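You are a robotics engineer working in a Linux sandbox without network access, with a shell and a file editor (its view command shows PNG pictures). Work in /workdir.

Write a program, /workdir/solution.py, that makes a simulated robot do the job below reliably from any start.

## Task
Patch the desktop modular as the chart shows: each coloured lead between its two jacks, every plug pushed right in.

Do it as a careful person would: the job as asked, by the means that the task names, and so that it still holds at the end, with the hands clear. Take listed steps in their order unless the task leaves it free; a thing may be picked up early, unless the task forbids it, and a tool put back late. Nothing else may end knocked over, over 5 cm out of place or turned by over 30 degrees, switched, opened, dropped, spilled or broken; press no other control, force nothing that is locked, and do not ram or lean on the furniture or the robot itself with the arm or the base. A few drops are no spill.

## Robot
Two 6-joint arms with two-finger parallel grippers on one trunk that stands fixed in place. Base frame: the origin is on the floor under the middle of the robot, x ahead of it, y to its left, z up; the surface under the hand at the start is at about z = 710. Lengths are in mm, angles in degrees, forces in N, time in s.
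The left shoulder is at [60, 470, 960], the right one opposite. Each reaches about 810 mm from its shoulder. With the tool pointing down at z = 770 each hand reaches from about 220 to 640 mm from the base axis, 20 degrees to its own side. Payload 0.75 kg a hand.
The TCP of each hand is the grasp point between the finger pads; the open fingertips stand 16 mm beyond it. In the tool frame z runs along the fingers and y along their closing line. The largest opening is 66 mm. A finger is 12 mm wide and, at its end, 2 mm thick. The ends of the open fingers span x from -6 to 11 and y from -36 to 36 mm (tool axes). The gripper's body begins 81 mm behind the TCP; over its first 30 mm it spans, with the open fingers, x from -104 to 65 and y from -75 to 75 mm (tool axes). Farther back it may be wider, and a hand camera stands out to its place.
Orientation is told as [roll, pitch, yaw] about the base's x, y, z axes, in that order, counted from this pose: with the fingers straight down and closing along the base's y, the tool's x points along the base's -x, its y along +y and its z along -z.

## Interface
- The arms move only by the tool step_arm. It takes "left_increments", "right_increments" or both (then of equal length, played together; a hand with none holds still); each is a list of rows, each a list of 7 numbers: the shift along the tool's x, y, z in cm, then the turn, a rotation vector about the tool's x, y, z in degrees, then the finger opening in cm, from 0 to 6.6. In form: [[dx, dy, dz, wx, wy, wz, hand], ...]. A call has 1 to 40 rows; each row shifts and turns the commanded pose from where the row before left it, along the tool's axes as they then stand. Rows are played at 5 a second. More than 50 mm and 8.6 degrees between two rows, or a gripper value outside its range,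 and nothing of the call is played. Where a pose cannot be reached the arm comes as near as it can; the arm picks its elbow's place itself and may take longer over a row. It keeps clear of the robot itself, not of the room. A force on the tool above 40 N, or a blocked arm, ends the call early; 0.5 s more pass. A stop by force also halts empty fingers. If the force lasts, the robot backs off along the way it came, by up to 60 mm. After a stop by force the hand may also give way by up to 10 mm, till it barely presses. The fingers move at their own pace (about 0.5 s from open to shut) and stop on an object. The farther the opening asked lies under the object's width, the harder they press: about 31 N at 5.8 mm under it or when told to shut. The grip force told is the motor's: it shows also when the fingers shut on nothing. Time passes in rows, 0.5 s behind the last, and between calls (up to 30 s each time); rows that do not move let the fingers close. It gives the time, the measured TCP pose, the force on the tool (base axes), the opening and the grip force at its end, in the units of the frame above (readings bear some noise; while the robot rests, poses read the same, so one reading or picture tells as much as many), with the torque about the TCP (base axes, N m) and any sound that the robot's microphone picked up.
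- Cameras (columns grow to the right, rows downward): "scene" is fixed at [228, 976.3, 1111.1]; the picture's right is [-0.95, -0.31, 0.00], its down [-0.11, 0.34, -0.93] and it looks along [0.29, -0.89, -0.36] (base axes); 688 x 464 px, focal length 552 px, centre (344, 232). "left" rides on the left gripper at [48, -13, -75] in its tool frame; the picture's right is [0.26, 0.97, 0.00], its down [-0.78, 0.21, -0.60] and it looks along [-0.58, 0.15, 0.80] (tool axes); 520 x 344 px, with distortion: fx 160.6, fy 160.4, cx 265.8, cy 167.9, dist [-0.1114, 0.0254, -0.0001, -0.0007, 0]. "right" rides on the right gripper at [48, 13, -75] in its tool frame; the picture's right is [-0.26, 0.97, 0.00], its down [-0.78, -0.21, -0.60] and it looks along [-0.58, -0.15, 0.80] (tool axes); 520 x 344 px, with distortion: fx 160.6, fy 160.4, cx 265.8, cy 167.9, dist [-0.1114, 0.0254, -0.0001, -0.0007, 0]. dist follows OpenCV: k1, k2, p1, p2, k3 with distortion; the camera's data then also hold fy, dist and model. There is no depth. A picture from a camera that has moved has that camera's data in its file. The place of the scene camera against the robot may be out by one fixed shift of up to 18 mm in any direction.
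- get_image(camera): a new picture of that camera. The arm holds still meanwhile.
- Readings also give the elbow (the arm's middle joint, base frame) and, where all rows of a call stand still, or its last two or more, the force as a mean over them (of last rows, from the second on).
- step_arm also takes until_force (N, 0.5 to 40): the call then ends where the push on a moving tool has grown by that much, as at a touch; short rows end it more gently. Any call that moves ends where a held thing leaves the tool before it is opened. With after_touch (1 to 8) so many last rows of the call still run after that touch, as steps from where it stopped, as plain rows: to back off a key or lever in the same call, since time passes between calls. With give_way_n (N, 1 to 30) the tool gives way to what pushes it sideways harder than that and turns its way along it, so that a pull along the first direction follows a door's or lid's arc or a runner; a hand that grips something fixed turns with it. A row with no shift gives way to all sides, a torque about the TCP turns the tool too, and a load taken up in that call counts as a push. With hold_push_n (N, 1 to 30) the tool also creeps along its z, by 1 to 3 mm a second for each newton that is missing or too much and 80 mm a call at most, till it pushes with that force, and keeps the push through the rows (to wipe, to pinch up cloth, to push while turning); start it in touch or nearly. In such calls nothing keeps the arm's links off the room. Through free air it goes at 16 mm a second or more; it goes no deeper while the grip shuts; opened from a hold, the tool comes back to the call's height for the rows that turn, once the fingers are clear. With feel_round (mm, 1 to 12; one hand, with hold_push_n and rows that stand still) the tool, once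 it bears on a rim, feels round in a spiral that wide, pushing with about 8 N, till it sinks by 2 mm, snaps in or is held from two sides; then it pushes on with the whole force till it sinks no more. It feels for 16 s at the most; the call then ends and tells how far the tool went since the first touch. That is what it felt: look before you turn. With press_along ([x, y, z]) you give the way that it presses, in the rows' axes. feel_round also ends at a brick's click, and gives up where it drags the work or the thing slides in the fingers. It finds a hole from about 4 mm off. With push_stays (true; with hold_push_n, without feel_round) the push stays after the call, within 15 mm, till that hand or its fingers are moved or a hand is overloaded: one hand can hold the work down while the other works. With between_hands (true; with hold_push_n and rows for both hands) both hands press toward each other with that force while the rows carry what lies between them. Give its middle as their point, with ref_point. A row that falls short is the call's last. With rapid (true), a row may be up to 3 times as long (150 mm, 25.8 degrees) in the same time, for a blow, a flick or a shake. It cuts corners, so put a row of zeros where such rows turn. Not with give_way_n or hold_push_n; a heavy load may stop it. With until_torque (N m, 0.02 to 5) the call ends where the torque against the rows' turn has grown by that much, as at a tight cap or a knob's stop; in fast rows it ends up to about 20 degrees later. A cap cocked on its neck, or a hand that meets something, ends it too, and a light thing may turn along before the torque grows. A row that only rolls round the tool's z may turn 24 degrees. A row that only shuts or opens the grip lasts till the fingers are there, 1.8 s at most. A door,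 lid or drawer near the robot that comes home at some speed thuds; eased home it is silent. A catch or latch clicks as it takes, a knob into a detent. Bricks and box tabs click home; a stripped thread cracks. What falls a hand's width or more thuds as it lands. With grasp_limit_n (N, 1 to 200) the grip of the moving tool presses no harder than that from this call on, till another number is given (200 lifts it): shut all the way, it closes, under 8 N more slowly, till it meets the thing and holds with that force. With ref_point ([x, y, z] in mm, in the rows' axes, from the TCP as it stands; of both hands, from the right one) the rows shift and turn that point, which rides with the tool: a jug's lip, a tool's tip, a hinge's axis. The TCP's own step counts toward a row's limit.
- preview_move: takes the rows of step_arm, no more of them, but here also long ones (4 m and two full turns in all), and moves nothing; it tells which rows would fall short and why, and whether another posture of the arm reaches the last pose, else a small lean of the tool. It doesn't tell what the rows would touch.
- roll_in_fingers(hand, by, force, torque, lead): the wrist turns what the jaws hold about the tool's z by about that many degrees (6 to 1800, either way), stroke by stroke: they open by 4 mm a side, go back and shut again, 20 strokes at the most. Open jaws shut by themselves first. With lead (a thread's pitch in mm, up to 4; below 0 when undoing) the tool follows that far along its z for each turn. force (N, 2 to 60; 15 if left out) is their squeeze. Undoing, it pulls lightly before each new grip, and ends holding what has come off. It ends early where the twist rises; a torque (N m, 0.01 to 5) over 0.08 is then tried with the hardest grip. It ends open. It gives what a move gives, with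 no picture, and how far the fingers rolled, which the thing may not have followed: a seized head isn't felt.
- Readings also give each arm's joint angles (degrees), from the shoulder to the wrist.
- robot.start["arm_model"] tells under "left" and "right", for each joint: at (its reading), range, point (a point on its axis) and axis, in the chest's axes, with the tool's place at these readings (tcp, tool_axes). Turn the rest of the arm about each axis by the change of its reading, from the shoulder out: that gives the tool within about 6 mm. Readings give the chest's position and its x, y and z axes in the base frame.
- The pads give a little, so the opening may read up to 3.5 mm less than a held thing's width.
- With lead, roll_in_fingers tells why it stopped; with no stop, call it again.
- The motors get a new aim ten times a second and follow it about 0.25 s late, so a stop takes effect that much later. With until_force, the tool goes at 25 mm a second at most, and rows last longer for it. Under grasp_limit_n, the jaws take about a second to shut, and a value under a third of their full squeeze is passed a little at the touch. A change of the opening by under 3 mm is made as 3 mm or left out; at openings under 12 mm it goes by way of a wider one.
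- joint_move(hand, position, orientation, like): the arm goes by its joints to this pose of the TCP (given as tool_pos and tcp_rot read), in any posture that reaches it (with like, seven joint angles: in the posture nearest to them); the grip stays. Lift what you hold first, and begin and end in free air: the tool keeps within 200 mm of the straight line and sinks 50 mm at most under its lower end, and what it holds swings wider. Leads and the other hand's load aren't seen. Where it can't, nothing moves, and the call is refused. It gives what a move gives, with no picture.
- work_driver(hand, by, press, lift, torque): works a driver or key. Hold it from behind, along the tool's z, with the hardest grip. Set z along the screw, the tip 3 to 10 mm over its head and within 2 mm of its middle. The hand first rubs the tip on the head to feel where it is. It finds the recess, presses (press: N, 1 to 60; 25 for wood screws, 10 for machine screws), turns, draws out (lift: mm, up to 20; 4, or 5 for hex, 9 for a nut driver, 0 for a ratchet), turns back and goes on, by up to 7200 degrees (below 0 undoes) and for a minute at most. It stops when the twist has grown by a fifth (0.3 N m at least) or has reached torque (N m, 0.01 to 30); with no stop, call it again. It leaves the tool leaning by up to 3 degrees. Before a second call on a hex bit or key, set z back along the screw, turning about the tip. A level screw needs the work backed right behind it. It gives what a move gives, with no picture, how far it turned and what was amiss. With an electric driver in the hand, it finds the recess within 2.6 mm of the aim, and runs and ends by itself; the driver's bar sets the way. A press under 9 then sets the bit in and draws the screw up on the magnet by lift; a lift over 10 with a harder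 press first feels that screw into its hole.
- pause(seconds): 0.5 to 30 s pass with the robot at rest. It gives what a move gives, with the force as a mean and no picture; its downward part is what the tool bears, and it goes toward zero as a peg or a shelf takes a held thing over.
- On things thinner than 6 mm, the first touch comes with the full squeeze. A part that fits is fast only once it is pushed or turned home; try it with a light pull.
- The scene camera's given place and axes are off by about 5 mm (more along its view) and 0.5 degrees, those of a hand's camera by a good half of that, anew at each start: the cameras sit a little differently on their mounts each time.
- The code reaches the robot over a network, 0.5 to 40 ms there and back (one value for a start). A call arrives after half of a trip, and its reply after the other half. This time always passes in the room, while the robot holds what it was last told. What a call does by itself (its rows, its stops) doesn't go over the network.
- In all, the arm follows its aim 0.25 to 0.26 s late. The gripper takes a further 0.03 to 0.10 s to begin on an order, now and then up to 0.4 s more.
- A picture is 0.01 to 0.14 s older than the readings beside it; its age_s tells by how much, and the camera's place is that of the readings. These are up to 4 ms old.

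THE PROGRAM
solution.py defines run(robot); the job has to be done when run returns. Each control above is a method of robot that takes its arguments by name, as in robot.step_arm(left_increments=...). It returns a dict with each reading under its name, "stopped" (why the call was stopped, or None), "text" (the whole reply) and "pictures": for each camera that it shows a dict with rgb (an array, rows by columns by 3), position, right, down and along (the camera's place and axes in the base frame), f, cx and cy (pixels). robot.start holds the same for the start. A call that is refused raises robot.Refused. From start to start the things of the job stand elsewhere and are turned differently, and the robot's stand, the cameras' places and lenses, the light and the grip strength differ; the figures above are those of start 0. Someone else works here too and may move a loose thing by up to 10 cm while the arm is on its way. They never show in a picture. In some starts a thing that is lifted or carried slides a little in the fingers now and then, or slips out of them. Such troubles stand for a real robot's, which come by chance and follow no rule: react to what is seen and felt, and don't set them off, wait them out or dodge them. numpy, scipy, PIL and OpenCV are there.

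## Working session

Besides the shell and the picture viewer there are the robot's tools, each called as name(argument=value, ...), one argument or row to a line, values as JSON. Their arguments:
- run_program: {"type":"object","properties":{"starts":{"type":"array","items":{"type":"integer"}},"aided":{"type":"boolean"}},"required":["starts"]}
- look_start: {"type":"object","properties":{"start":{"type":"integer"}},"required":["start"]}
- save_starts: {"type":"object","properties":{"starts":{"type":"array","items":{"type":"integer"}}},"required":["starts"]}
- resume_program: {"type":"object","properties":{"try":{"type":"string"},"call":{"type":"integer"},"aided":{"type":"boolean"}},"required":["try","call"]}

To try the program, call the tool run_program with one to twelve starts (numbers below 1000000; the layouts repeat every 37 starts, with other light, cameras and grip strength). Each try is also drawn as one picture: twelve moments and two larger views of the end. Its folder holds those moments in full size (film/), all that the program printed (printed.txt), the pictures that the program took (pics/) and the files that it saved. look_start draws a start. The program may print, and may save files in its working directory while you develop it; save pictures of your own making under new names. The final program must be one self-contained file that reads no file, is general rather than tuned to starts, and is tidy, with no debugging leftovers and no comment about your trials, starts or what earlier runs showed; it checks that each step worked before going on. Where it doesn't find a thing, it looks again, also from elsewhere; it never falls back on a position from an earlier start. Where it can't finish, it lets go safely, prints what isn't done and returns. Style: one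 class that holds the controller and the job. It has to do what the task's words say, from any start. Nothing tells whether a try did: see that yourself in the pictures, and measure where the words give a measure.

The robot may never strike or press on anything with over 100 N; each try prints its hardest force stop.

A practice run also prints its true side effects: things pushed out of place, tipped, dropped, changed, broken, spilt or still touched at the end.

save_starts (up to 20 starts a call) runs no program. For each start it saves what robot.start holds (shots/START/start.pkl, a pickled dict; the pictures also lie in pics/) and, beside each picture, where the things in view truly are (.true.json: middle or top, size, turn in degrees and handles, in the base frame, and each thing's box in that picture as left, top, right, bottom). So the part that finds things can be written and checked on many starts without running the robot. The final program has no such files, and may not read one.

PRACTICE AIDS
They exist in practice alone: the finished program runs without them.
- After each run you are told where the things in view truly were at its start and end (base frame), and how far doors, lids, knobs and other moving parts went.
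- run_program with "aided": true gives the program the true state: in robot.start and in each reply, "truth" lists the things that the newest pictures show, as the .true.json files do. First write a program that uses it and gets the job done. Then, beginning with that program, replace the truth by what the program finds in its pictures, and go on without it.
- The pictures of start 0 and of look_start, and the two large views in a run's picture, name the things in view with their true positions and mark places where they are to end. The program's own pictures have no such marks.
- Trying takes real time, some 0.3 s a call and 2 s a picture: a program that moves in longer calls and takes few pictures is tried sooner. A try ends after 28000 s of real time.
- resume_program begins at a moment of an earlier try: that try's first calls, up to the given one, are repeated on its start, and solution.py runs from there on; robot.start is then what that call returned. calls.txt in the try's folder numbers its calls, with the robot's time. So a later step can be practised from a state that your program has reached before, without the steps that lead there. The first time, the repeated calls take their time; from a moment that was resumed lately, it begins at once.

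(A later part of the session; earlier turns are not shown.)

```bash
cd /workdir && cat src/10_head.py && cat src/50_plan.py
```

```text
"""Patch a desktop modular as its chart shows, with two arms and their hand cameras.

Lengths are in mm, angles in degrees, forces in N, all in the robot's base frame.
A pose is a pair (position, matrix whose columns are the axes).
A jack is a pair (column from the left, row from the back).
"""
import collections
import functools
import itertools
import warnings
from types import SimpleNamespace

import cv2
import numpy as np
from scipy import ndimage
from scipy.optimize import least_squares
from scipy.spatial.transform import Rotation

HANDS = ("left", "right")
SIDE = {"left": 1, "right": -1}
OTHER = {"left": "right", "right": "left"}
UP = np.array([0.0, 0.0, 1.0])

# The arms. The left one is the mirror image of the right one.
SHOULDER = np.array([60.0, -470.0, 960.0])
UPPER_ARM = np.array([59.55, 0.0, 300.0])
FOREARM, HAND_LENGTH = 300.0, 199.7
JOINT_RANGE = np.array([[-175, 175], [-104, 70], [2, 178], [-175, 175], [-105, 126], [-175, 175]], float)
MIRROR = np.diag([1.0, -1.0, 1.0])
FLANGE = np.array([[0.0, 0.0, 1.0], [0.0, 1.0, 0.0], [-1.0, 0.0, 0.0]])
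TOOL_DOWN = np.diag([-1.0, 1.0, -1.0])
WIDE_OPEN = 66.0
# How far a motor's aim has to lead its joint to bear the weight, and how much more to overcome friction.
WEIGHT_LAG = np.array([0.0, -1.15, -0.4, 0.0, 0.0, 0.0])
FRICTION_LAG = np.array([0.15, 0.88, 0.38, 0.24, 0.26, 0.15])
# The motors act like springs, in N m for each degree that a joint lags.
STIFFNESS = np.array([1.0, 4.8, 4.2, 1.3, 1.9, 1.0])
# Likely size of an arm's errors: six joint offsets, then the shift and the turn of its camera.
ERROR_SIZE = np.array([1.2, 1.0, 1.0, 2.5, 2.0, 2.5, 3, 3, 4, 0.3, 0.3, 0.3])

# The modular, in its own frame: the origin lies on the panel amid the jacks.
JACKS = [(column, row) for column in range(6) for row in range(3)]
JACK_PLACES = np.array([[(1 - row) * 42.0, (2.5 - column) * 62.0, 0.0] for column, row in JACKS])
KNOB_PLACES = np.array([[90.0, (2.5 - column) * 62.0, 0.0] for column in range(6)])
BEFORE_JACKS = KNOB_PLACES * [0, 1, 1] - [84, 0, 0]
CASE_LOW, CASE_HIGH = np.array([-72.0, -202.0, -60.0]), np.array([127.0, 202.0, 3.0])
PANEL_LOW, PANEL_HIGH = np.array([-70.0, -187.0]), np.array([124.0, 187.0])
CASE_HEIGHT = 34.0
DESK_Z = 710.0
STAND_LOW, STAND_HIGH = np.array([-400.0, -750.0, 0.0]), np.array([200.0, 750.0, 835.0])
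DESK_LOW, DESK_HIGH = np.array([270.0, -700.0]), np.array([810.0, 700.0])


def turn(vector):
    """Matrix of a rotation vector."""
    return cv2.Rodrigues(np.radians(np.asarray(vector, float)))[0]


def turn_vector(matrix):
    return Rotation.from_matrix(matrix).as_rotvec(degrees=True)


def about_x(angle):
    return turn([angle, 0, 0])


def about_y(angle):
    return turn([0, angle, 0])


def about_z(angle):
    return turn([0, 0, angle])


def unit(vector):
    vector = np.asarray(vector, float)
    return vector / np.maximum(np.linalg.norm(vector, axis=-1, keepdims=True), 1e-9)


def length(vector):
    return np.linalg.norm(vector, axis=-1)


def heading(vector):
    return np.degrees(np.arctan2(vector[1], vector[0]))


def wrap(angle):
    return (angle + 180) % 360 - 180


def swing(start, end):
    """The smallest rotation that takes one direction to another."""
    axis = np.cross(unit(start), unit(end))
    return turn(unit(axis) * np.degrees(np.arctan2(length(axis), unit(start) @ unit(end))))


def arm_frames(hand, joints):
    """Elbow, wrist, TCP and tool axes at six joint angles."""
    axes = about_z(joints[0]) @ about_y(joints[1])
    elbow = SHOULDER + axes @ UPPER_ARM
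    axes = axes @ about_y(joints[2] - 90)
    wrist = elbow + FOREARM * axes[:, 0]
    axes = axes @ about_x(joints[3]) @ about_y(joints[4]) @ about_x(joints[5]) @ FLANGE
    tcp = wrist + HAND_LENGTH * axes[:, 2]
    if hand == "left":
        return MIRROR @ elbow, MIRROR @ wrist, MIRROR @ tcp, MIRROR @ axes @ MIRROR
    return elbow, wrist, tcp, axes


def forward(hand, joints):
    return arm_frames(hand, joints)[2:]


def inverse(hand, position, axes, spare_reach=6.0, spare_angle=5.0):
    """The postures that reach a pose, with something to spare."""
    if hand == "left":
        position, axes = MIRROR @ position, MIRROR @ axes @ MIRROR
    wrist = position - HAND_LENGTH * axes[:, 2] - SHOULDER
    span, upper = length(wrist), length(UPPER_ARM)
    if not 120 < span < upper + FOREARM - spare_reach:
        return []
    rise = np.degrees(np.arcsin(wrist[2] / span))
    at_shoulder = np.degrees(np.arccos((upper ** 2 + span ** 2 - FOREARM ** 2) / (2 * upper * span)))
    at_wrist = np.degrees(np.arccos((FOREARM ** 2 + span ** 2 - upper ** 2) / (2 * FOREARM * span)))
    waist = heading(wrist)
    shoulder = 90 - rise - at_shoulder - np.degrees(np.arctan2(UPPER_ARM[0], UPPER_ARM[2]))
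    elbow = 90 - rise + at_wrist - shoulder
    rest = (about_z(waist) @ about_y(shoulder + elbow - 90)).T @ axes @ FLANGE.T
    bend = np.degrees(np.arccos(np.clip(rest[0, 0], -1, 1)))
    first = np.degrees(np.arctan2(rest[1, 0], -rest[2, 0]))
    last = np.degrees(np.arctan2(rest[0, 1], rest[0, 2]))
    postures = [np.array([waist, shoulder, elbow, first, bend, last]),
                np.array([waist, shoulder, elbow, wrap(first + 180), -bend, wrap(last + 180)])]
    return [q for q in postures
            if np.all(q > JOINT_RANGE[:, 0] + spare_angle) and np.all(q < JOINT_RANGE[:, 1] - spare_angle)]


def posed(hand, joints, position, axes):
    """The posture with a pose, next to a posture that nearly has it."""
    joints = np.array(joints, float)

    def offset(pose, origin):
        return np.concatenate([pose[0] - origin[0], 170 * cv2.Rodrigues(pose[1] @ origin[1].T)[0][:, 0]])

    for _ in range(3):
        now = forward(hand, joints)
        slopes = 10 * np.column_stack([offset(forward(hand, joints + change), now) for change in 0.1 * np.eye(6)])
        joints += np.linalg.solve(slopes.T @ slopes + 0.05 * np.eye(6), slopes.T @ offset((position, axes), now))
    return joints


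def tool_point(hand, joints, point):
    tcp, axes = forward(hand, joints)
    return tcp + axes @ point


def lead_per_newton(hand, joints, point):
    """How far each motor's aim has to lead for a point of the tool to push with 1 N along each base axis."""
    slopes = [tool_point(hand, joints + change, point) - tool_point(hand, joints - change, point) for change in np.eye(6) / 2]
    return np.degrees(slopes) / 1000 / STIFFNESS[:, None]


def placed(hand, joints, position, point=(0, 0, 0), tolerance=1.0):
    """The posture with the same wrist angles that brings a point of the tool nearest to a position."""
    joints = np.array(joints, float)
    for _ in range(8):
        now = tool_point(hand, joints, point)
        if length(position - now) < tolerance:
            break
        slopes = np.column_stack([tool_point(hand, joints + change, point) - now for change in np.eye(6)[:3]])
        joints[:3] += np.clip(np.linalg.solve(slopes.T @ slopes + 0.1 * np.eye(3), slopes.T @ (position - now)), -15, 15)
        joints[:3] = np.clip(joints[:3], [-170, -95, 22], [170, 65, 170])
    return joints


def rows_needed(start, end, stride, twist):
    """How many rows of a length and an angle lie between two poses."""
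    return max(length(end[0] - start[0]) / stride, length(turn_vector(start[1].T @ end[1])) / twist)


def paced(hand, way, stride):
    """Postures along a way, evenly spaced and at most a stride apart."""
    poses = [forward(hand, joints) for joints in way]
    marks = np.cumsum([0] + [1e-6 + rows_needed(*pair, stride, 7) for pair in zip(poses, poses[1:])])
    stops = np.linspace(0, marks[-1], int(marks[-1]) + 2)
    return np.column_stack([np.interp(stops, marks, angles) for angles in np.transpose(way)])


def finger_section(opening, z):
    """Corners of the cut through one finger at a depth z along the tool."""
    back = np.clip((16 - z) / 64, 0, 1)
    xs = (-6 - 16 * back, 7 + 21 * back)
    ys = (opening / 2, opening / 2 + 2.5 + 22 * back)
    return np.array([[x, y, z] for x in xs for y in ys])


def block(xs, ys, zs):
    return np.array(list(itertools.product(xs, ys, zs)), float)


@functools.lru_cache
def finger_points(opening):
    corners = np.concatenate([finger_section(opening, z) for z in range(16, -70, -7)])
    one = np.concatenate([corners, corners * [0, 1, 1]])
    return np.concatenate([one, one @ MIRROR])


BODY_POINTS = np.concatenate([
    block((-28, 0, 27), np.arange(-50, 51, 10), (-68, -79, -90)),
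    block((-17, 0, 17), (-75, -63, 63, 75), (-68, -79, -90)),
    block((-100, -88, -74, -60), (-21, -7, 7, 21), (-96,)),
    block((-104, -82, -60), (-21, -7, 7, 21), (-108, -120, -132)),
    block((45, 55, 65), (-24, -12, 0, 12, 24), (-74, -85, -95)),
    block((-35, 0, 35), (-35, 0, 35), (-115, -140, -170, -200, -225))])


def box_distance(points, low, high):
    """Signed distance of points from a box."""
    out = np.maximum(low - points, points - high)
    return length(np.maximum(out, 0)) + np.minimum(out.max(-1), 0)


def post_distance(points, feet, radius, height):
    """Signed distance of points from the nearest of some upright posts."""
    offset = points[:, None] - feet
    out = np.stack([length(offset[..., :2]) - radius, offset[..., 2] - height], -1)
    return (length(np.maximum(out, 0)) + np.minimum(out.max(-1), 0)).min(1)


def camera_place(hand):
    return np.array([48.0, -13.0 * SIDE[hand], -74.5])


def project(view, points):
    """Pixels of points; those outside the camera's field land far off the picture."""
    local = (np.asarray(points, float) - view.position) @ view.axes
    depth = np.maximum(local[..., 2], 1e-3)
    x, y = np.clip(local[..., 0] / depth, -4, 4), np.clip(local[..., 1] / depth, -4, 4)
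    r2 = x * x + y * y
    k1, k2, p1, p2, k3 = view.distortion
    radial = 1 + r2 * (k1 + r2 * (k2 + r2 * k3))
    u = x * radial + 2 * p1 * x * y + p2 * (r2 + 2 * x * x)
    v = y * radial + 2 * p2 * x * y + p1 * (r2 + 2 * y * y)
    return np.stack([u, v], -1) * view.focal + view.centre


def rays(view, pixels):
    matrix = np.array([[view.focal[0], 0, view.centre[0]], [0, view.focal[1], view.centre[1]], [0, 0, 1]])
    flat = cv2.undistortPointsIter(np.asarray(pixels, float).reshape(-1, 1, 2), matrix, view.distortion,
                                   None, None, (3, 40, 1e-6)).reshape(-1, 2)
    return unit(np.column_stack([flat, np.ones(len(flat))]) @ view.axes.T)


def pick_up(image, pixels):
    """Values of an image at a list or table of pixels; zero off the picture."""
    table = pixels.astype(np.float32).reshape(-1, pixels.shape[-2], 2)
    values = cv2.remap(image, table, None, cv2.INTER_LINEAR)
    return values.reshape(pixels.shape[:-1] + image.shape[2:])


def level_grid(low, high, z, pitch=1.0):
    x, y = np.meshgrid(np.arange(low[0], high[0], pitch), np.arange(low[1], high[1], pitch), indexing="ij")
    return np.stack([x, y, np.full_like(x, z)], -1)


def shifted(image, down, right):
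    return cv2.warpAffine(image, np.float32([[1, 0, -right], [0, 1, -down]]), image.shape[1::-1],
                          borderMode=cv2.BORDER_REPLICATE)


def find_rings(view, low, high, z):
    """Places of the bright jack rings that a picture shows in a level rectangle."""
    grid = level_grid(low, high, z)
    pixels = project(view, grid)
    bright = cv2.GaussianBlur(np.log(pick_up(view.rgb, pixels).mean(-1) + 25), (0, 0), 0.8)
    contrast = np.sort([shifted(bright, 5.5 * c, 5.5 * s) - shifted(bright, 10.5 * c, 10.5 * s)
                        for c, s in ((np.cos(a), np.sin(a)) for a in np.arange(12) * np.pi / 6)], axis=0)
    mean = contrast.mean(0)
    free = ndimage.minimum_filter(pick_up(view.free, pixels), 21, mode="constant") > 0.99
    peaks = free & (mean == ndimage.maximum_filter(mean, 9)) & (contrast[:4].mean(0) > 0.22)
    places = []
    for i, j in zip(*np.nonzero(peaks)):
        offset = [0.5 * (a - c) / min(a - 2 * b + c, -1e-6) for a, b, c in (mean[i - 1:i + 2, j], mean[i, j - 1:j + 2])]
        places.append(grid[i, j] + [*offset, 0])
    return np.array(places).reshape(-1, 3)


def match_grid(expected, bare, seen, reach):
    """Pair expected points with seen ones, allowing for a shift within reach, some skew and some perspective.

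    Nothing should be seen at the bare points. Gives the indices into both lists and the shift of the middle.
    """
    points = np.concatenate([expected, bare])
    wanted = np.arange(len(points)) < len(expected)
    x, y = (points - expected.mean(0)).T / 100
    basis, restraint = np.column_stack([x ** 0, x, y, x * y, y * y]), np.diag([1e-6, 0.05, 0.05, 0.5, 0.5])
    offsets = seen[None] - points[:, None]
    best, result = 0, ([], [], np.zeros(2))
    for anchor, index in zip(*np.nonzero(length(offsets[wanted]) <= reach)):
        field = np.tile(offsets[anchor, index], (len(points), 1))
        for radius, limit in ((70, 16), (140, 12), (200, 11), (400, 9), (400, 5)) if reach > 10 else ((400, 3),):
            misses = length(offsets - field[:, None])
            near = wanted & (misses.min(1) < limit) & (length(points - points[anchor]) < radius)
            warp = np.linalg.solve(basis[near].T @ basis[near] + restraint, basis[near].T @ offsets[near, misses.argmin(1)[near]])
            field = basis @ warp
        left = length(offsets - field[:, None]).min(1)
        score = (np.sum(1 - np.minimum(left[near] / 5, 1) ** 2) - np.sum(left[~wanted] < 10)
                 - length(warp[0]) / reach - np.sum(warp[1:] ** 2) / 600)
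        if score > best:
            best, result = score, (np.nonzero(near)[0], misses.argmin(1)[near], warp[0])
    return result


    # ---- Choosing how to move a plug

    def rate_way(self, hand, axes, positions, opening, but=None, tips_touch=False):
        """Rate a straight approach through some TCP positions: (merit, postures at its start), or None."""
        postures = [inverse(hand, position, axes, 10) for position in positions]
        if not all(postures):
            return None
        starts = []
        for way in ([min(found, key=lambda q: np.abs(q - start).sum()) for found in postures] for start in postures[0]):
            bend = np.abs(np.array(way)[:, 4]).min()
            if bend > 9 and np.abs(np.diff(way, axis=0)).max() < 45:
                starts.append(way[0])
        if not starts:
            return None
        local = np.concatenate([finger_points(opening), BODY_POINTS])
        spare = 9.0 * tips_touch * (local[:, 2:] > 0) * UP
        points = np.concatenate([local @ axes.T + position + spare for position in positions[-2:]])
        room = self.room_distance(points, but).min()
        if room < 2:
            return None
        cables = self.plug_distance(points, but, 30, 35)
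        stretch = length(positions[-1] - HAND_LENGTH * axes[:, 2] - SHOULDER * [1, -SIDE[hand], 1])
        merit = (min(room, 12) / 12 + 0.6 * min(bend, 28) / 28 - 1.4 * np.clip((stretch - 500) / 90, 0, 1) ** 2
                 + 0.5 * np.tanh(np.minimum(cables, 0).mean() / 1.5))
        return merit, starts

    def jack_approach(self, hand, jack, hold, opening=14.0):
        """The best way for a hand with a hold to come down on a jack, or None. The lead should not arch over the hand."""
        best, place = None, self.jack_place(jack)
        depth = HOME if self.wiring_colour(jack) else STANDING + 7
        partners = [unit(self.jack_place(other) - place) for other in self.jacks_with(self.standing.get(jack, self.in_work))]
        for azimuth in range(60, 301, 10):
            outward = direction(azimuth, 0.0)
            axes = hold_axes(-UP, outward, hold.values[0])
            axes = swing(axes @ hold.axis, -UP) @ axes
            tcp = place - axes @ (hold.centre + PLUG_TIP * hold.axis)
            rating = self.rate_way(hand, axes, [tcp + rise * UP for rise in (60, 5, -depth - 4)], opening, jack)
            if rating:
                merit = (rating[0] - 0.1 * abs(azimuth - 180) / 90 - 0.4 * self.setbacks[hand, jack, azimuth // 30]
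                         - 0.25 * self.setbacks[hand, jack] - sum(0.7 * max(outward @ partner - 0.6, 0) for partner in partners))
                if best is None or merit > best.merit:
                    best = SimpleNamespace(merit=merit, axes=axes, postures=rating[1], mark=(hand, jack, azimuth // 30))
        return best

    def wiring_colour(self, jack):
        return next((colour for colour, jacks in self.wiring.items() if jack in jacks), None)

    @staticmethod
    def desk_way(plug, tilt, roll, aside):
        """Hold, tool axes and TCP positions for taking a loose plug, with the hand rolled and shifted to one side of it."""
        hold = make_hold(tilt, False)
        outward = turn(roll * plug.axis) @ unit(UP - plug.axis * plug.axis[2])
        axes = hold_axes(plug.axis, outward, tilt)
        tcp = plug.centre - axes @ hold.centre + aside * unit(axes[:, 1] * [1, 1, 0])
        return hold, axes, [tcp + 55 * UP - 25 * plug.axis, tcp + 22 * UP, tcp]

    def desk_grasps(self, plug, tilts=(45, 40, 33, 25, 15)):
        """For each hand and tilt, the best way to take a loose plug."""
        for hand, tilt in itertools.product(HANDS, tilts):
            best = None
            for roll, aside in ((0, 0), (0, 3), (10, 0), (10, 3), (19, 1), (19, 4), (27, 5)):
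                cost = (roll / 24) ** 2 + aside / 15 + ((45 - tilt) / 22) ** 2 / (1 + (45 - tilt) / 45)
                for side in (1, -1)[:1 + (roll + aside > 0)] if best is None or best.merit < 1.5 - cost else ():
                    hold, axes, positions = self.desk_way(plug, tilt, side * roll, side * aside)
                    rating = self.rate_way(hand, axes, positions, PLUG_OPENING, tips_touch=True)
                    mark = hand, plug.colour, tilt, side * roll
                    merit = rating[0] - cost - 0.3 * self.setbacks[mark] if rating else None
                    if rating and (best is None or merit > best.merit):
                        best = SimpleNamespace(hand=hand, plug=plug, jack=None, hold=hold, lean=(side * roll, side * aside),
                                               mark=mark, postures=rating[1], merit=merit)
            if best:
                best.merit -= 0.4 * self.misses_at(plug)
                yield best

    def jack_grasps(self, jack):
        """For each hand and tilt, the best way to take a plug that stands in a jack."""
        for hand, tilt in itertools.product(HANDS, (54, 46, 36)):
            hold = make_hold(tilt, True)
            approach = self.jack_approach(hand, jack, hold, PLUG_OPENING)
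            if approach:
                yield SimpleNamespace(hand=hand, plug=None, jack=jack, hold=hold, **vars(approach))

    def dragged(self, place, jack):
        """Where a loose plug ends up when the other end of its lead is taken to a jack."""
        offset = (place - self.jack_place(jack)) * [1, 1, 0]
        return place - unit(offset) * max(length(offset) - LEAD_DRAG, 0)

    def drag_risk(self, place, jack):
        """From 0 to 1, how likely a loose plug is dragged to an awkward place when its lead goes to a jack."""
        if length((place - self.jack_place(jack))[:2]) < LEAD_DRAG - 30:
            return 0.0
        place = self.dragged(place, jack)
        beside_case = box_distance(self.to_panel(place)[:2], CASE_LOW[:2], CASE_HIGH[:2])
        return float(np.clip(max(135 - beside_case, 110 - self.chart_distance(place)) / 60, 0, 1))

    def crowding(self, place, colour):
        """How much the other leads' loose plugs are in the way at a place."""
        return sum(max(1 - length(place - other) / 90, 0)
                   for name, others in self.last_seen.items() if name != colour for other in others)

    def landing_place(self, hand, colour):
        """A free place on a hand's side of the modular for the hanging end of a lead."""
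        def cost(place):
            return (2 * self.crowding(place, colour) + max(100 - self.chart_distance(place + [40, 0, 0]), 0) / 30
                    + abs(place[0] - 500) / 150 + abs(self.to_panel(place)[1]) / 100)

        places = [self.from_panel(np.array([x, y * SIDE[hand], BARREL_RADIUS - CASE_HEIGHT]))
                  for x in range(20, 221, 20) for y in (340, 355, 370)]
        return min(places, key=cost)

    def tether(self, place, colour):
        """How far a place is from the jack in which a lead has a plug."""
        return max((length(place - self.jack_place(jack)) for jack in self.jacks_with(colour)), default=0)

    def resting_places(self, hand, colour):
        """Yield places beside the modular where the held plug can be laid and easily taken again, the best first."""
        hold, now = self.held[hand], self.pose(hand)[0]
        options = []
        for x, y, yaw in itertools.product(range(-20, 181, 40), (-340, -300, -265, 265, 300, 340), range(-60, 61, 20)):
            centre, axis = self.from_panel(np.array([x, y, BARREL_RADIUS - CASE_HEIGHT])), direction(yaw, 0.0)
            if (self.tether(centre + PLUG_BACK * axis, colour) < LEAD_SPAN and centre[0] > 400
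                    and self.chart_distance(centre + PLUG_TIP * axis) > 35):
                cost = 3 * self.crowding(centre, colour) + length(centre - now) / 300 + abs(yaw) / 100 - abs(y) / 150
                options.append((cost + self.setbacks["laid", x, y], len(options), centre, axis, ("laid", x, y)))
        for _, _, centre, axis, mark in sorted(options):
            axes = hold_axes(axis, UP, hold.values[0])
            axes = swing(axes @ hold.axis, axis) @ axes
            tcp = centre - axes @ hold.centre
            rating = self.rate_way(hand, axes, [tcp + rise * UP for rise in (60, 22, 0)], PLUG_OPENING, tips_touch=True)
            if rating and any(self.desk_grasps(SimpleNamespace(centre=centre, axis=axis, colour=colour), (40,))):
                self.setbacks[mark] += 1
                yield SimpleNamespace(centre=centre, axes=axes, postures=rating[1])

    def showing_postures(self, hand, colour):
        """Postures in which the held plug lies level and the hand's camera sees it against the bare desk, the nearest first."""
        hold, now = self.held[hand], self.pose(hand)[0]
        options = []
        for x, y, yaw in itertools.product((-30, 30, 90), range(-270, 271, 60), range(-75, 76, 25)):
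            centre, axis = self.from_panel(np.array([x, y, 135.0])), direction(yaw, 0.0)
            axes = hold_axes(axis, UP, hold.values[0])
            tcp = centre - axes @ hold.centre
            sights = centre + np.outer((-15, 15, 50), axis) - (tcp + axes @ camera_place(hand))
            behind = tcp + axes @ camera_place(hand) + sights * (self.desk_z() - tcp[2] - axes[2] @ camera_place(hand)) / sights[:, 2:]
            if (self.tether(centre, colour) < LEAD_SPAN and sights[:, 2].max() < 0 and self.chart_distance(behind).min() > 30
                    and box_distance(behind[:, :2], DESK_LOW, DESK_HIGH).max() < -20
                    and box_distance(self.to_panel(behind)[:, :2], CASE_LOW[:2], CASE_HIGH[:2]).min() > 45):
                options.append((length(tcp - now) + abs(yaw), len(options), tcp, axes))
        for _, _, tcp, axes in sorted(options):
            postures = [q for q in inverse(hand, tcp, axes, 10) if abs(q[4]) > 9 and self.clearance(hand, q) > 30]
            if postures:
                yield postures

    def span(self, jack, other):
        return length(self.jack_place(jack) - self.jack_place(other))

    def rate_jacks(self, colour):
        """The cost for each hand of a visit to each jack, and of all moves from each jack to each of a lead's own.

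        A move without any trouble costs 1.
        """
        visits = collections.defaultdict(lambda: np.inf)
        for hand, jack in itertools.product(HANDS, JACKS):
            holds = [make_hold(tilt, True) for tilt in (46, 36) if self.standing.get(jack, colour) == colour]
            approach = next(filter(None, (self.jack_approach(hand, jack, hold, PLUG_OPENING) for hold in holds)), None)
            if approach:
                visits[hand, jack] = FULL_MERIT - approach.merit
        routes = collections.defaultdict(lambda: np.inf)
        for target, other in itertools.permutations(self.wiring[colour]):
            routes[target, target] = 0.0
            stops = [jack for jack in JACKS if jack == target or jack not in self.standing and 0 < self.span(jack, other) < LEAD_SPAN]
            for hand in HANDS * 2:
                onward = 1 + min(visits[hand, stop] + routes[stop, target] for stop in stops)
                for jack in set(JACKS) - self.seated:
                    routes[jack, target] = min(routes[jack, target], visits[hand, jack] + onward)
        return visits, routes

    def cost_after(self, colour, jack, partner, visits, routes):
        """The cost of the moves that a lead still needs with one plug in a jack.

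        Its partner is the jack in which the other plug stands, or the place where that lies.
        """
        costs = []
        for target, other in itertools.permutations(self.wiring[colour]):
            if isinstance(partner, tuple):
                span = self.span(jack, partner)
                rest = routes[partner, other] + (span / LEAD_SPAN) ** 2 / 4 if span < LEAD_SPAN else np.inf
            else:
                hand = "left" if self.to_panel(partner)[1] > 0 else "right"
                rest = (1 + 4 * (1 + self.setbacks["hoist", colour]) * self.drag_risk(partner, jack)
                        + min(visits[hand, stop] + routes[stop, other] for stop in JACKS if 0 < self.span(stop, jack) < LEAD_SPAN))
            costs.append(routes[jack, target] + rest + self.span(jack, target) / 2000)
        return min(costs)

    def best_move(self, colour, choices):
        """The cheapest move among some choices, or None.

        A choice has the grasps of one plug, its partner (None if the lead is to be hoisted) and a surcharge.
        """
        best, ratings = None, self.rate_jacks(colour)
        for grasps, partner, surcharge in choices:
            for hand in {grasp.hand for grasp in grasps}:
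                end = self.landing_place(hand, colour) if partner is None else partner
                jacks = [jack for jack in JACKS if jack not in self.standing or partner is None and jack == grasps[0].jack]
                options = [(surcharge + self.cost_after(colour, jack, end, *ratings) + FULL_MERIT - grasp.merit, jack, grasp)
                           for jack in jacks for grasp in grasps if grasp.hand == hand]
                for cost, jack, grasp in sorted(options, key=lambda option: option[0]):
                    approach = cost < (best.cost if best else np.inf) and self.jack_approach(hand, jack, grasp.hold)
                    if approach and (best is None or cost + FULL_MERIT - approach.merit < best.cost):
                        best = SimpleNamespace(grasp=grasp, jack=jack, hoist=partner is None,
                                               cost=cost + FULL_MERIT - approach.merit)
        return best

    def plan_move(self, colour):
        """The best next move for a lead: a grasp, the jack to take the plug to, and whether to hoist the lead on the way.

        No plug is pushed home while the other end is loose: by a plug that just stands, the lead can still be hoisted.
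        """
        jacks = self.jacks_with(colour)
        if set(jacks) == set(self.wiring[colour]):
            moves = [SimpleNamespace(grasp=grasp, jack=jack, hoist=False, cost=self.setbacks["push", jack] - grasp.merit / 4)
                     for jack in jacks if jack not in self.seated for grasp in self.jack_grasps(jack)]
            return min(moves, key=lambda move: move.cost, default=None)
        if len(jacks) == 2:
            return self.best_move(colour, [(list(self.jack_grasps(jack)), other, 0) for jack, other in itertools.permutations(jacks)
                                           if jack not in self.wiring[colour]])
        hoists = self.setbacks["hoist", colour]
        may_hoist = bool(jacks) and jacks[0] not in self.seated and hoists < 4
        plugs = self.find_plugs(colour, thorough=not may_hoist)
        grasps = [[grasp for grasp in self.desk_grasps(plug) if not may_hoist or grasp.merit > 0.5 - 0.25 * hoists] for plug in plugs]
        if jacks:
            choices = [(some, jacks[0], 0) for some in grasps]
        else:
            choices = [(some, None, HOIST_COST) for some in grasps]
            choices += [(grasps[k], plugs[1 - k].centre, FULL_MERIT - max(grasp.merit for grasp in grasps[1 - k]))
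                        for k in range(2) if len(plugs) == 2 and grasps[1 - k]]
        move = self.best_move(colour, choices)
        if not move and not may_hoist:
            grasps = [grasp for plug in plugs for grasp in self.desk_grasps(plug, (33, 18, 3, -15, -30))]
            move = grasps and SimpleNamespace(grasp=max(grasps, key=lambda grasp: grasp.merit), jack=None, hoist=not jacks)
        return move or self.best_move(colour, [(list(self.jack_grasps(jack)), None, 0) for jack in jacks])

    def spare_jacks(self, hand, colour, source):
        """Free jacks in which the held plug could stand, the one that it came from first."""
        merits = {}
        for jack in JACKS:
            if jack not in self.standing and self.tether(self.jack_place(jack), colour) < LEAD_SPAN:
                approach = self.jack_approach(hand, jack, self.held[hand])
                if approach:
                    merits[jack] = approach.merit + (jack == source) - length(self.jack_place(jack) - self.pose(hand)[0]) / 500
        return sorted(merits, key=merits.get, reverse=True)
```

```bash
cd /workdir && cat src/20_vision.py && cat src/40_plugs.py
```

```text
# The chart leans back on its stand and draws the panel at full size. In its own frame
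# x runs up the sheet from the desk, y to the left and z out of the sheet.
CHART_LEAN = 30.0
CHART_DOTS = np.concatenate([JACK_PLACES, KNOB_PLACES * [0.955, 1, 1]]) * 0.99 + [140, 0, 0]
CHART_LOW, CHART_HIGH = np.array([0.0, -211.0, -200.0]), np.array([304.0, 211.0, 0.0])

# Colours as (log red - log green, log blue - log green) against white.
COLOURS = {"yellow": (0.12, -0.64), "orange": (0.49, -0.45), "red": (0.66, -0.12),
           "purple": (0.27, 0.46), "blue": (-0.24, 0.36), "green": (-0.36, -0.35)}
WOOD = np.array([0.26, -0.38])

# A plug, along its axis from its middle toward its tip.
PLUG_BACK, BARREL_BACK, BARREL_MIDDLE, PLUG_TIP = -41.0, -29.0, -13.5, 40.0
BARREL_RADIUS = 7.0
GRIP_AT = -19.0
PLUG_OPENING = 26.0
PLUG_POINTS = np.arange(-40, 41, 10.0)
# How deep the tip is in a jack when the plug just stands in it, and when it is home.
STANDING, HOME = 12.0, 30.0
# How far apart a lead's plugs may be, and how near its loose end is dragged when the other end goes to a jack.
LEAD_SPAN, LEAD_DRAG = 275.0, 210.0
# The way of a hand that sets a hanging lead down, from the place where its free end is to land.
HOIST_WAY = np.array([[80, 0, 500], [75, 0, 420], [10, 5, 340], [-80, 15, 260], [-160, 20, 190]], float)
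# The merit of a grasp or an approach with nothing in its way.
FULL_MERIT = 1.6
HOIST_COST = 0.5


def tint(rgb):
    logs = np.log(rgb + 10)
    return np.stack([logs[..., 0] - logs[..., 1], logs[..., 2] - logs[..., 1]], -1)


def colour_map(tints, colour, wood=None):
    """From 0 to 1, how much tints are a lead's colour rather than another's, grey or wood."""
    wanted = np.array(COLOURS[colour])
    rivals = [np.array(value) for name, value in COLOURS.items() if name != colour] + [np.zeros(2)]
    ramps = [1.2 * ((tints - rival) @ (wanted - rival)) / np.sum((wanted - rival) ** 2) for rival in rivals]
    for rival in () if wood is None else (wood, 1.4 * wood):
        gap = max(length(wanted - rival), 0.15)
        ramps.append(((tints - rival) @ unit(wanted - rival) - 0.015) / (gap * np.clip(2 * gap, 0.55, 0.85)))
    return np.clip(np.min(ramps, axis=0), 0, 1).astype(np.float32)


def plug_template():
    """Sample points on and beside a plug, as (along, across, toward the camera), and their groups."""
    def on(along, radius, across):
        return [(s, x * radius, radius * np.sqrt(1 - x * x)) for s in along for x in across]

    def beside(along, across):
        return [(s, x * side, 0) for s in along for x in across for side in (-1, 1)]

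    barrel, shaft = np.linspace(-27.5, 0.5, 8), np.linspace(15, 38, 6)
    groups = {"barrel": on(barrel, 7, (-0.8, -0.4, 0, 0.4, 0.8)), "by barrel": beside(barrel, (8.5, 11)),
              "relief": on((-39, -36, -33, -31), 4, (-0.5, 0, 0.5)), "by relief": beside((-39, -36), (6.5, 9)),
              "cable": on((-44, -48, -52), 2.5, (-0.4, 0.4)), "by cable": beside((-46, -51), (5.5,)),
              "collar": on((4, 7, 10), 5, (-0.6, 0, 0.6)),
              "shaft": on(shaft, 3.2, (-0.5, 0, 0.5)), "by shaft": beside(shaft, (5.5, 7.5)) + on((43, 46), 2, (-0.5, 0.5))}
    members = np.repeat(np.eye(len(groups)), [len(group) for group in groups.values()], axis=0)
    return list(groups), np.concatenate(list(groups.values())), members / members.sum(0)


PARTS, TEMPLATE, PART_MEANS = plug_template()


def plug_outline():
    """Pairs of points just inside and just outside a plug's edges, with the weights of their paint and their metal."""
    pairs = []
    for along, radius, weights in ((np.linspace(-9, 0, 5), 7.0, (0.2, 0)), ((4.5, 7, 9.5), 5.7, (0, 0.1)),
                                   (np.linspace(18, 36, 7), 2.9, (0, 0.2))):
        pairs += [((s, side * (radius - 0.9), 0), (s, side * (radius + 0.9), 0), np.array(weights) / 2 / len(along))
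                  for s in along for side in (-1, 1)]
    for x in np.linspace(-0.6, 0.6, 5):
        rim = 7 * x, 7 * np.sqrt(1 - x * x)
        pairs += [((0.9, *rim), (2.7, *rim), (0.25 / 5, 0)), ((38.6 - x * x, 2.2 * x, 2.4), (41.0 - x * x, 2.2 * x, 2.4), (0, 0.25 / 5))]
    return [np.array(column, float) for column in zip(*pairs)]


INSIDE, OUTSIDE, EDGE_WEIGHTS = plug_outline()
PAINTED = np.array([(s, x, np.sqrt(49 - x * x)) for s in np.linspace(-27, 0.5, 12) for x in (-3.5, 0, 3.5)])
UNPAINTED = np.array([(s, x, 6) for s in (4, 6, 8) for x in (-3, 0, 3)] + [(s, 0, 1) for s in (-38, -40)]
                     + [(s, x, 0) for s in (-9, -4) for x in (-8.5, 8.5)], float)
METAL = np.array([(s, x, 2.5) for s in np.linspace(6, 38, 17) for x in (-1, 1)])
BEYOND = np.array([(s, x, 2.5) for s in np.linspace(41.5, 50, 5) for x in (-1, 1)])


def on_plugs(view, centres, axes, points):
    """Pixels of points given as (along, across, toward the camera), for many plug poses."""
    across = unit(np.cross(axes, centres - view.position))
    return project(view, centres[:, None] + points @ np.stack([axes, across, np.cross(axes, across)], 1))


def near_plug_evidence(view, centres, axes):
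    """For a plug close to the camera and above wood: how well its paint, its metal and its outline are seen."""
    painted, unpainted, metal, beyond = (pick_up(view.cues, on_plugs(view, centres, axes, points)).mean(1)
                                         for points in (PAINTED, UNPAINTED, METAL, BEYOND))
    inside, outside = (pick_up(view.contrasts, on_plugs(view, centres, axes, points)) for points in (INSIDE, OUTSIDE))
    return (painted[:, 1] - unpainted[:, 1], metal[:, 2] - 0.5 * beyond[:, 2],
            np.sum(np.tanh(1.5 * (inside - outside)) * EDGE_WEIGHTS, axis=(1, 2)))


def sample_plug(view, centres, axes):
    """For many plug poses: by part, how much of it is in sight and the mean of each of the picture's cues."""
    values = pick_up(view.cues, on_plugs(view, centres, axes, TEMPLATE))
    sight = values[..., 0] @ PART_MEANS
    means = [(values[..., k] * values[..., 0]) @ PART_MEANS / (sight + 1e-3) for k in range(1, values.shape[-1])]
    return [dict(zip(PARTS, table.T)) for table in [sight] + means]


def loose_plug_evidence(view, centres, axes):
    """How well a picture shows a painted barrel, a dark relief and a bare shaft, and how much of them it sees."""
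    sight, paint, grey, light = sample_plug(view, centres, axes)

    def seen(*parts):
        return np.minimum(2.5 * np.min([sight[part] for part in parts], axis=0), 1)

    barrel = paint["barrel"] - 0.8 * paint["by barrel"] - 0.4 * paint["collar"] - 0.3 * paint["shaft"]
    darker = 0.6 * light["barrel"] + 0.4 * np.minimum(light["by relief"], light["barrel"] + 0.4) - light["relief"]
    relief = np.tanh(darker / 0.6) + 0.6 * paint["cable"] - 0.9 * paint["by cable"] - 0.3 * paint["relief"]
    metal = (0.35 * grey["collar"] + 0.65 * grey["shaft"] - grey["by shaft"]
             + 0.5 * grey["by shaft"] * np.tanh((light["shaft"] - light["by shaft"]) / 0.4))
    return (barrel * seen("barrel", "by barrel"), relief * seen("barrel", "relief", "by relief"),
            metal * seen("collar", "shaft", "by shaft"), seen("barrel", "by barrel"))


def loose_plug_score(views, centres, axes):
    barrel, relief, metal, seen = np.sum([loose_plug_evidence(view, centres, axes) for view in views], axis=0)
    return (barrel + 0.4 * relief + 0.5 * metal) / np.maximum(seen, 0.5 * len(views) + 0.5)


def climb(score, start, spread, rounds=7, tries=160):
    """Maximise a score of many parameter sets by sampling ever closer around the best."""
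    draws = np.random.default_rng(0).standard_normal((rounds, tries, len(start)))
    draws[:, 0] = 0
    best, spread = np.array(start, float), np.array(spread, float)
    for draw in draws:
        values = best + draw * spread
        scores = score(values)
        leaders = values[np.argsort(-scores)[:tries // 10]]
        best, spread = leaders[:4].mean(0), 0.35 * spread + 0.65 * leaders.std(0)
    return best, float(score(best[None])[0])


def direction(yaw, pitch):
    yaw, pitch = np.radians(yaw), np.radians(pitch)
    return np.stack([np.cos(yaw) * np.cos(pitch), np.sin(yaw) * np.cos(pitch), np.sin(pitch) + 0 * yaw], -1)


# Sideways forces, in a narrowing spiral, that free a plug which sticks in its jack.
ROCKING = np.linspace(5, 0.5, 14)[:, None] * direction(50.0 * np.arange(14), 0.0)


def hold_axes(axis, outward, tilt):
    """Tool axes for holding a plug from the outward side, with the hand leaning toward its cable by a tilt."""
    sin, cos = np.sin(np.radians(tilt)), np.cos(np.radians(tilt))
    x, z = cos * axis + sin * outward, sin * axis - cos * outward
    return np.column_stack([x, np.cross(z, x), z])


def hold_at(centre, axis):
    """How a plug with about this centre and axis in the tool's frame lies between the fingers."""
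    tilt = np.degrees(np.arctan2(axis[2], axis[0]))
    centre, axis = centre * [1, 0, 1], direction(0.0, tilt)
    return SimpleNamespace(pad=centre + GRIP_AT * axis, axis=axis, centre=centre, values=np.array([tilt, 0.0, 0, 0, 0]),
                           paint=1.0, edges=1.0)


def make_hold(tilt, standing):
    """How a plug is to lie in the tool's frame when it is taken off the desk, or out of a jack."""
    reach = 8.0 if standing else 16 - (6.5 - 6 * np.sin(np.radians(abs(tilt)))) / np.cos(np.radians(tilt))
    axis = direction(0.0, tilt)
    return hold_at(reach * UP - GRIP_AT * axis, axis)


def is_firm(hold):
    """Whether a hold is good enough to put the plug in a jack with."""
    return 8 < hold.values[0] < 64 and -11 < hold.values[1] < 7 and hold.paint > 0.2 and hold.edges > 0.5
    # ---- Plugs in pictures

    def support_z(self, points):
        """Height of the desk or the panel under points."""
        on_case = box_distance(self.to_panel(points)[..., :2], CASE_LOW[:2], CASE_HIGH[:2]) < 0
        return np.where(on_case, self.panel[2], self.desk_z())

    def add_cues(self, view, colour):
        """Give a picture its maps of what is in sight, of a lead's colour, of greyness and of light."""
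        tints = self.tints(view)
        wooden = (length(tints - WOOD) < 0.2) & (view.free > 0)
        wood = np.median(tints[wooden], axis=0) if wooden.sum() > 2000 else WOOD
        grey = np.clip(1.2 - 1.2 * length(tints) / length(wood), 0, 1)
        light = np.log(view.rgb.max(-1) + 15)
        view.colour = colour
        view.cues = np.dstack([view.free, colour_map(tints, colour, wood), grey, light]).astype(np.float32)

    def spot_plugs(self, view, colour):
        """Plugs of a colour that seem to lie on the desk or the panel, the clearest first."""
        self.add_cues(view, colour)
        paint = cv2.GaussianBlur(view.cues[..., 1] * view.free, (0, 0), 2)
        peaks = np.argwhere((paint > 0.28) & (paint >= ndimage.maximum_filter(paint, 3) - 0.02)
                            & (ndimage.uniform_filter(paint, 41) < 0.6))
        if not len(peaks):
            return []
        sights = rays(view, peaks[np.argsort(-paint[tuple(peaks.T)]), ::-1])
        sights = sights[sights[:, 2] < -0.35]
        hits = [view.position + sights * ((z + BARREL_RADIUS - view.position[2]) / sights[:, 2:])
                for z in (self.panel[2], self.desk_z())]
        middles = np.where(self.support_z(hits[0])[:, None] > self.desk_z(), *hits)
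        seeds = middles[np.sort(np.unique(np.round(middles / 4), axis=0, return_index=True)[1])]
        seeds = seeds[(length(seeds - view.position) < 520) & (self.chart_distance(seeds) > 0)
                      & (box_distance(seeds[:, :2], DESK_LOW, DESK_HIGH) < 0)][:600]
        if not len(seeds):
            return []
        yaws = np.arange(0, 360, 12.0)
        axes = np.tile(direction(yaws, 0), (len(seeds), 1))
        scores = loose_plug_score([view], np.repeat(seeds, len(yaws), 0) - BARREL_MIDDLE * axes, axes).reshape(len(seeds), -1)
        plugs, tried = [], []
        for index in np.argsort(-scores.max(1)):
            if scores[index].max() < 0.5 or len(tried) >= 8:
                break
            if all(length(seeds[index] - earlier) > 12 for earlier in tried):
                tried.append(seeds[index])
                plug = self.fit_lying([view], [*seeds[index], yaws[scores[index].argmax()], 0], (3, 3, 0, 6, 0))
                plugs += [plug] if plug.score > 0.85 and np.all(plug.parts[:3] > (0.25, 0.35, 0.12)) else []
        plugs.sort(key=lambda plug: -plug.score)
        return [plug for k, plug in enumerate(plugs) if all(length(plug.middle - p.middle) > 11 for p in plugs[:k])]

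    def fit_lying(self, views, start, spread):
        """Fit a loose plug by the middle of its barrel, its yaw and its pitch; lying flat is favoured."""
        def score(values):
            axes = direction(values[:, 3], values[:, 4])
            lift = values[:, 2] - self.support_z(values[:, :3]) - BARREL_RADIUS
            doubt = 0.012 * np.minimum(np.abs(lift), 6) + 0.006 * np.minimum(np.abs(values[:, 4]), 10)
            return loose_plug_score(views, values[:, :3] - BARREL_MIDDLE * axes, axes) - doubt

        values, best = climb(score, start, spread)
        axis = direction(values[3], values[4])
        centre = values[:3] - BARREL_MIDDLE * axis
        parts = np.mean([loose_plug_evidence(view, centre[None], axis[None]) for view in views], axis=0)[:, 0]
        return SimpleNamespace(middle=values[:3], centre=centre, axis=axis, values=values, score=best, parts=parts,
                               colour=views[0].colour)

    def fit_hold(self, view, hold):
        """Measure how a plug lies in the fingers: its tilt, slide, depth, side shift and skew."""
        red, green, blue = np.moveaxis(view.rgb * np.exp(-np.insert(self.white[view.hand], 1, 0)), -1, 0)
        warmth = (red - blue) / max(np.median(red - blue), 15)
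        view.contrasts = np.dstack([view.cues[..., 1], -warmth]).astype(np.float32)

        def poses(values):
            axes = direction(values[:, 4], values[:, 0])
            inward = direction(0.0, values[:, 0] + 90)
            pads = hold.pad + values[:, 2:3] * inward + values[:, 3:4] * [0, 1, 0]
            return pads + (values[:, 1:2] - GRIP_AT) * axes, axes

        def evidence(values):
            centres, axes = poses(values)
            return np.array(near_plug_evidence(view, centres @ view.tool[1].T + view.tool[0], axes @ view.tool[1].T))

        def score(values):
            paint, metal, edges = evidence(values)
            moved = np.log1p(((values[:, :2] - hold.values[:2]) / (2, 3)) ** 2).sum(1)
            return 0.5 * paint + 0.5 * metal + edges - 0.008 * moved - 0.006 * np.sum((values[:, 2:] / (1.5, 1.2, 0.8)) ** 2, axis=1)

        grid = np.array(list(itertools.product(hold.values[0] + np.arange(-42, 43, 3), np.arange(-18, 13, 1.5), (0,),
                                               (-1.5, 0, 1.5), (0,))))
        starts = [hold.values, grid[score(grid).argmax()]]
        values = max((climb(score, start, (2.5, 1.5, 1, 1, 1), 9) for start in starts), key=lambda found: found[1])[0]
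        (centre,), (axis,) = poses(values[None])
        paint, metal, edges = evidence(values[None])[:, 0]
        return SimpleNamespace(pad=hold.pad, axis=axis, centre=centre, values=values, paint=paint, metal=metal, edges=edges)

    def standing_centre(self, jack):
        return self.jack_place(jack) + (PLUG_TIP - self.depth_in(jack)) * UP

    def misses_at(self, plug):
        """How often a plug could not be picked up where it seems to lie."""
        return sum(length(place - plug.centre) < 20 for place in self.failed_picks[plug.colour])

    def loose_plugs(self, view, colour):
        """The loose plugs of a colour in a picture, without any that line up with one in a jack."""
        stands = [self.standing_centre(jack) - BARREL_MIDDLE * UP for jack in self.jacks_with(colour)]
        return [plug for plug in self.spot_plugs(view, colour) if self.misses_at(plug) < 4
                and all(length(np.cross(unit(plug.middle - view.position), stand - view.position)) > 14 for stand in stands)]

    def jacks_with(self, colour):
        return [jack for jack in self.standing if self.standing[jack] == colour]

    def look_down(self, spot, height, aside=0.0, spin=0.0):
        """A picture of a spot on the desk, taken by the hand on its side."""
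        hand = "left" if spot[1] > 0 else "right"
        target = np.array([spot[0], spot[1], self.desk_z()])
        return self.look(hand, target + [-30, aside * SIDE[hand], height], target, spin * SIDE[hand], margin=35)

    def note_leads(self, view):
        """Remember where a picture shows the leads that have not been seen yet."""
        for colour in self.wiring:
            if colour not in self.last_seen:
                plugs = self.loose_plugs(view, colour)[:2]
                self.last_seen.update({colour: [plug.centre for plug in plugs]} if plugs else {})

    def survey(self):
        """Look over the desk on both sides of the modular until every lead has been seen."""
        for x, y in ((520, 330), (640, 430), (430, 430)):
            for side in (-1, 1):
                view = len(self.last_seen) < len(self.wiring) and self.look_down((x, self.panel[1] + y * side), 280)
                if view:
                    self.note_leads(view)

    def search(self, colour, thorough):
        """Yield the loose plugs of a colour that each of ever more pictures shows, likely places first.

        Short of a thorough search, it looks only near where they were, and not among the cables on the panel.
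        """
        hints = self.last_seen.get(colour, [])
        anchors = hints or [self.jack_place(jack) for jack in self.jacks_with(colour)]
        spots = [(x, self.panel[1] + y * side, spin) for side in (1, -1) for x, y, spin in
                 ((620, 290, 0), (600, 480, 0), (480, 300, 0), (460, 480, 0), (340, 320, -90), (720, 380, 0),
                  (560, 100, 0), (400, 100, 0), (310, 100, -90))[:9 if thorough else 5]]
        spots.sort(key=lambda spot: min((length(anchor[:2] - spot[:2]) for anchor in anchors), default=0))
        for x, y, spin in [(*hint[:2], 0) for hint in hints[:1]] + spots[:None if thorough else 2]:
            view = self.look_down((x, y), 260, spin=spin)
            plugs = [plug for plug in (self.loose_plugs(view, colour) if view else ())
                     if self.support_z(plug.middle) < self.panel[2] or thorough and plug.score > 1.1]
            if plugs:
                yield view, plugs

    def find_plugs(self, colour, thorough):
        """The loose plugs of a lead, each seen from two sides."""
        wanted = 2 - len(self.jacks_with(colour))
        for first, guesses in self.search(colour, thorough):
            for aside in (90, -90):
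                second = self.look_down(guesses[0].centre, 200, aside)
                if second is None:
                    continue
                self.add_cues(second, colour)
                plugs = [self.fit_pair(first, second, guess) for guess in guesses[:wanted + 1]]
                plugs = sorted((plug for plug in plugs if plug), key=lambda plug: -plug.score)[:wanted]
                if plugs:
                    self.last_seen[colour] = [plug.centre for plug in plugs]
                    return plugs
        return []

    def fit_pair(self, first, second, guess):
        """Fit a loose plug to two pictures, flat on its support or higher up along the first line of sight."""
        up_sight = (first.position - guess.middle) / (first.position - guess.middle)[2]
        lowest = self.desk_z() + BARREL_RADIUS - guess.middle[2]
        starts = np.array([[*(guess.middle + rise * up_sight), guess.values[3], pitch]
                           for rise in np.arange(lowest, 50, 3) for pitch in (-36, -24, -12, 0, 12, 24, 36)])
        axes = direction(starts[:, 3], starts[:, 4])
        best = starts[loose_plug_score([first, second], starts[:, :3] - BARREL_MIDDLE * axes, axes).argmax()]
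        flat = self.fit_lying([second], guess.values, (4, 4, 0, 3, 0))
        if flat.score > 1.0 and length(flat.middle - guess.middle) < 5 and abs(wrap(flat.values[3] - guess.values[3])) < 5:
            return flat
        plug = self.fit_lying([first, second], best, (3, 3, 3, 5, 7))
        return plug if plug.score > 0.8 and plug.parts[0] > 0.25 and plug.parts[3] > 0.8 else None

    def sight_jack(self, view, jack):
        """Where a picture shows the mouth of a jack, going by the rings around it; None if it can't tell."""
        if not self.match_rings(view, 9):
            return None
        place = self.jack_place(jack)
        rings = self.from_panel(JACK_PLACES[view.jacks]) - place

        def misses(error):
            pixels = project(view, place + error[:3] + rings @ turn(error[3:]).T)
            return np.concatenate([(pixels - view.pixels).ravel() / 0.5, error / (3, 3, 2.5, 0.4, 0.4, 0.4)])

        error = least_squares(misses, np.zeros(6), loss="soft_l1").x
        return place + error[:3] if length(error[:2]) < 7 else None

    def measure_standing(self, view, jack, mouth):
        """How deep a picture shows the plug in a jack, near the depth that it is thought to have, and how clearly."""
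        self.add_cues(view, self.standing[jack])
        depths = self.depth_in(jack) + np.arange(-7, 5.1, 0.5)
        centres = mouth + (PLUG_TIP - depths[:, None]) * UP
        sight, paint, _, _ = sample_plug(view, centres, np.tile(-UP, (len(depths), 1)))
        best = np.argmax(sight["barrel"] * (paint["barrel"] - 0.33 * paint["collar"] - 0.33 * paint["relief"]))
        return depths[best], sight["barrel"][best] * (paint["barrel"][best] - 0.5 * paint["by barrel"][best])
```

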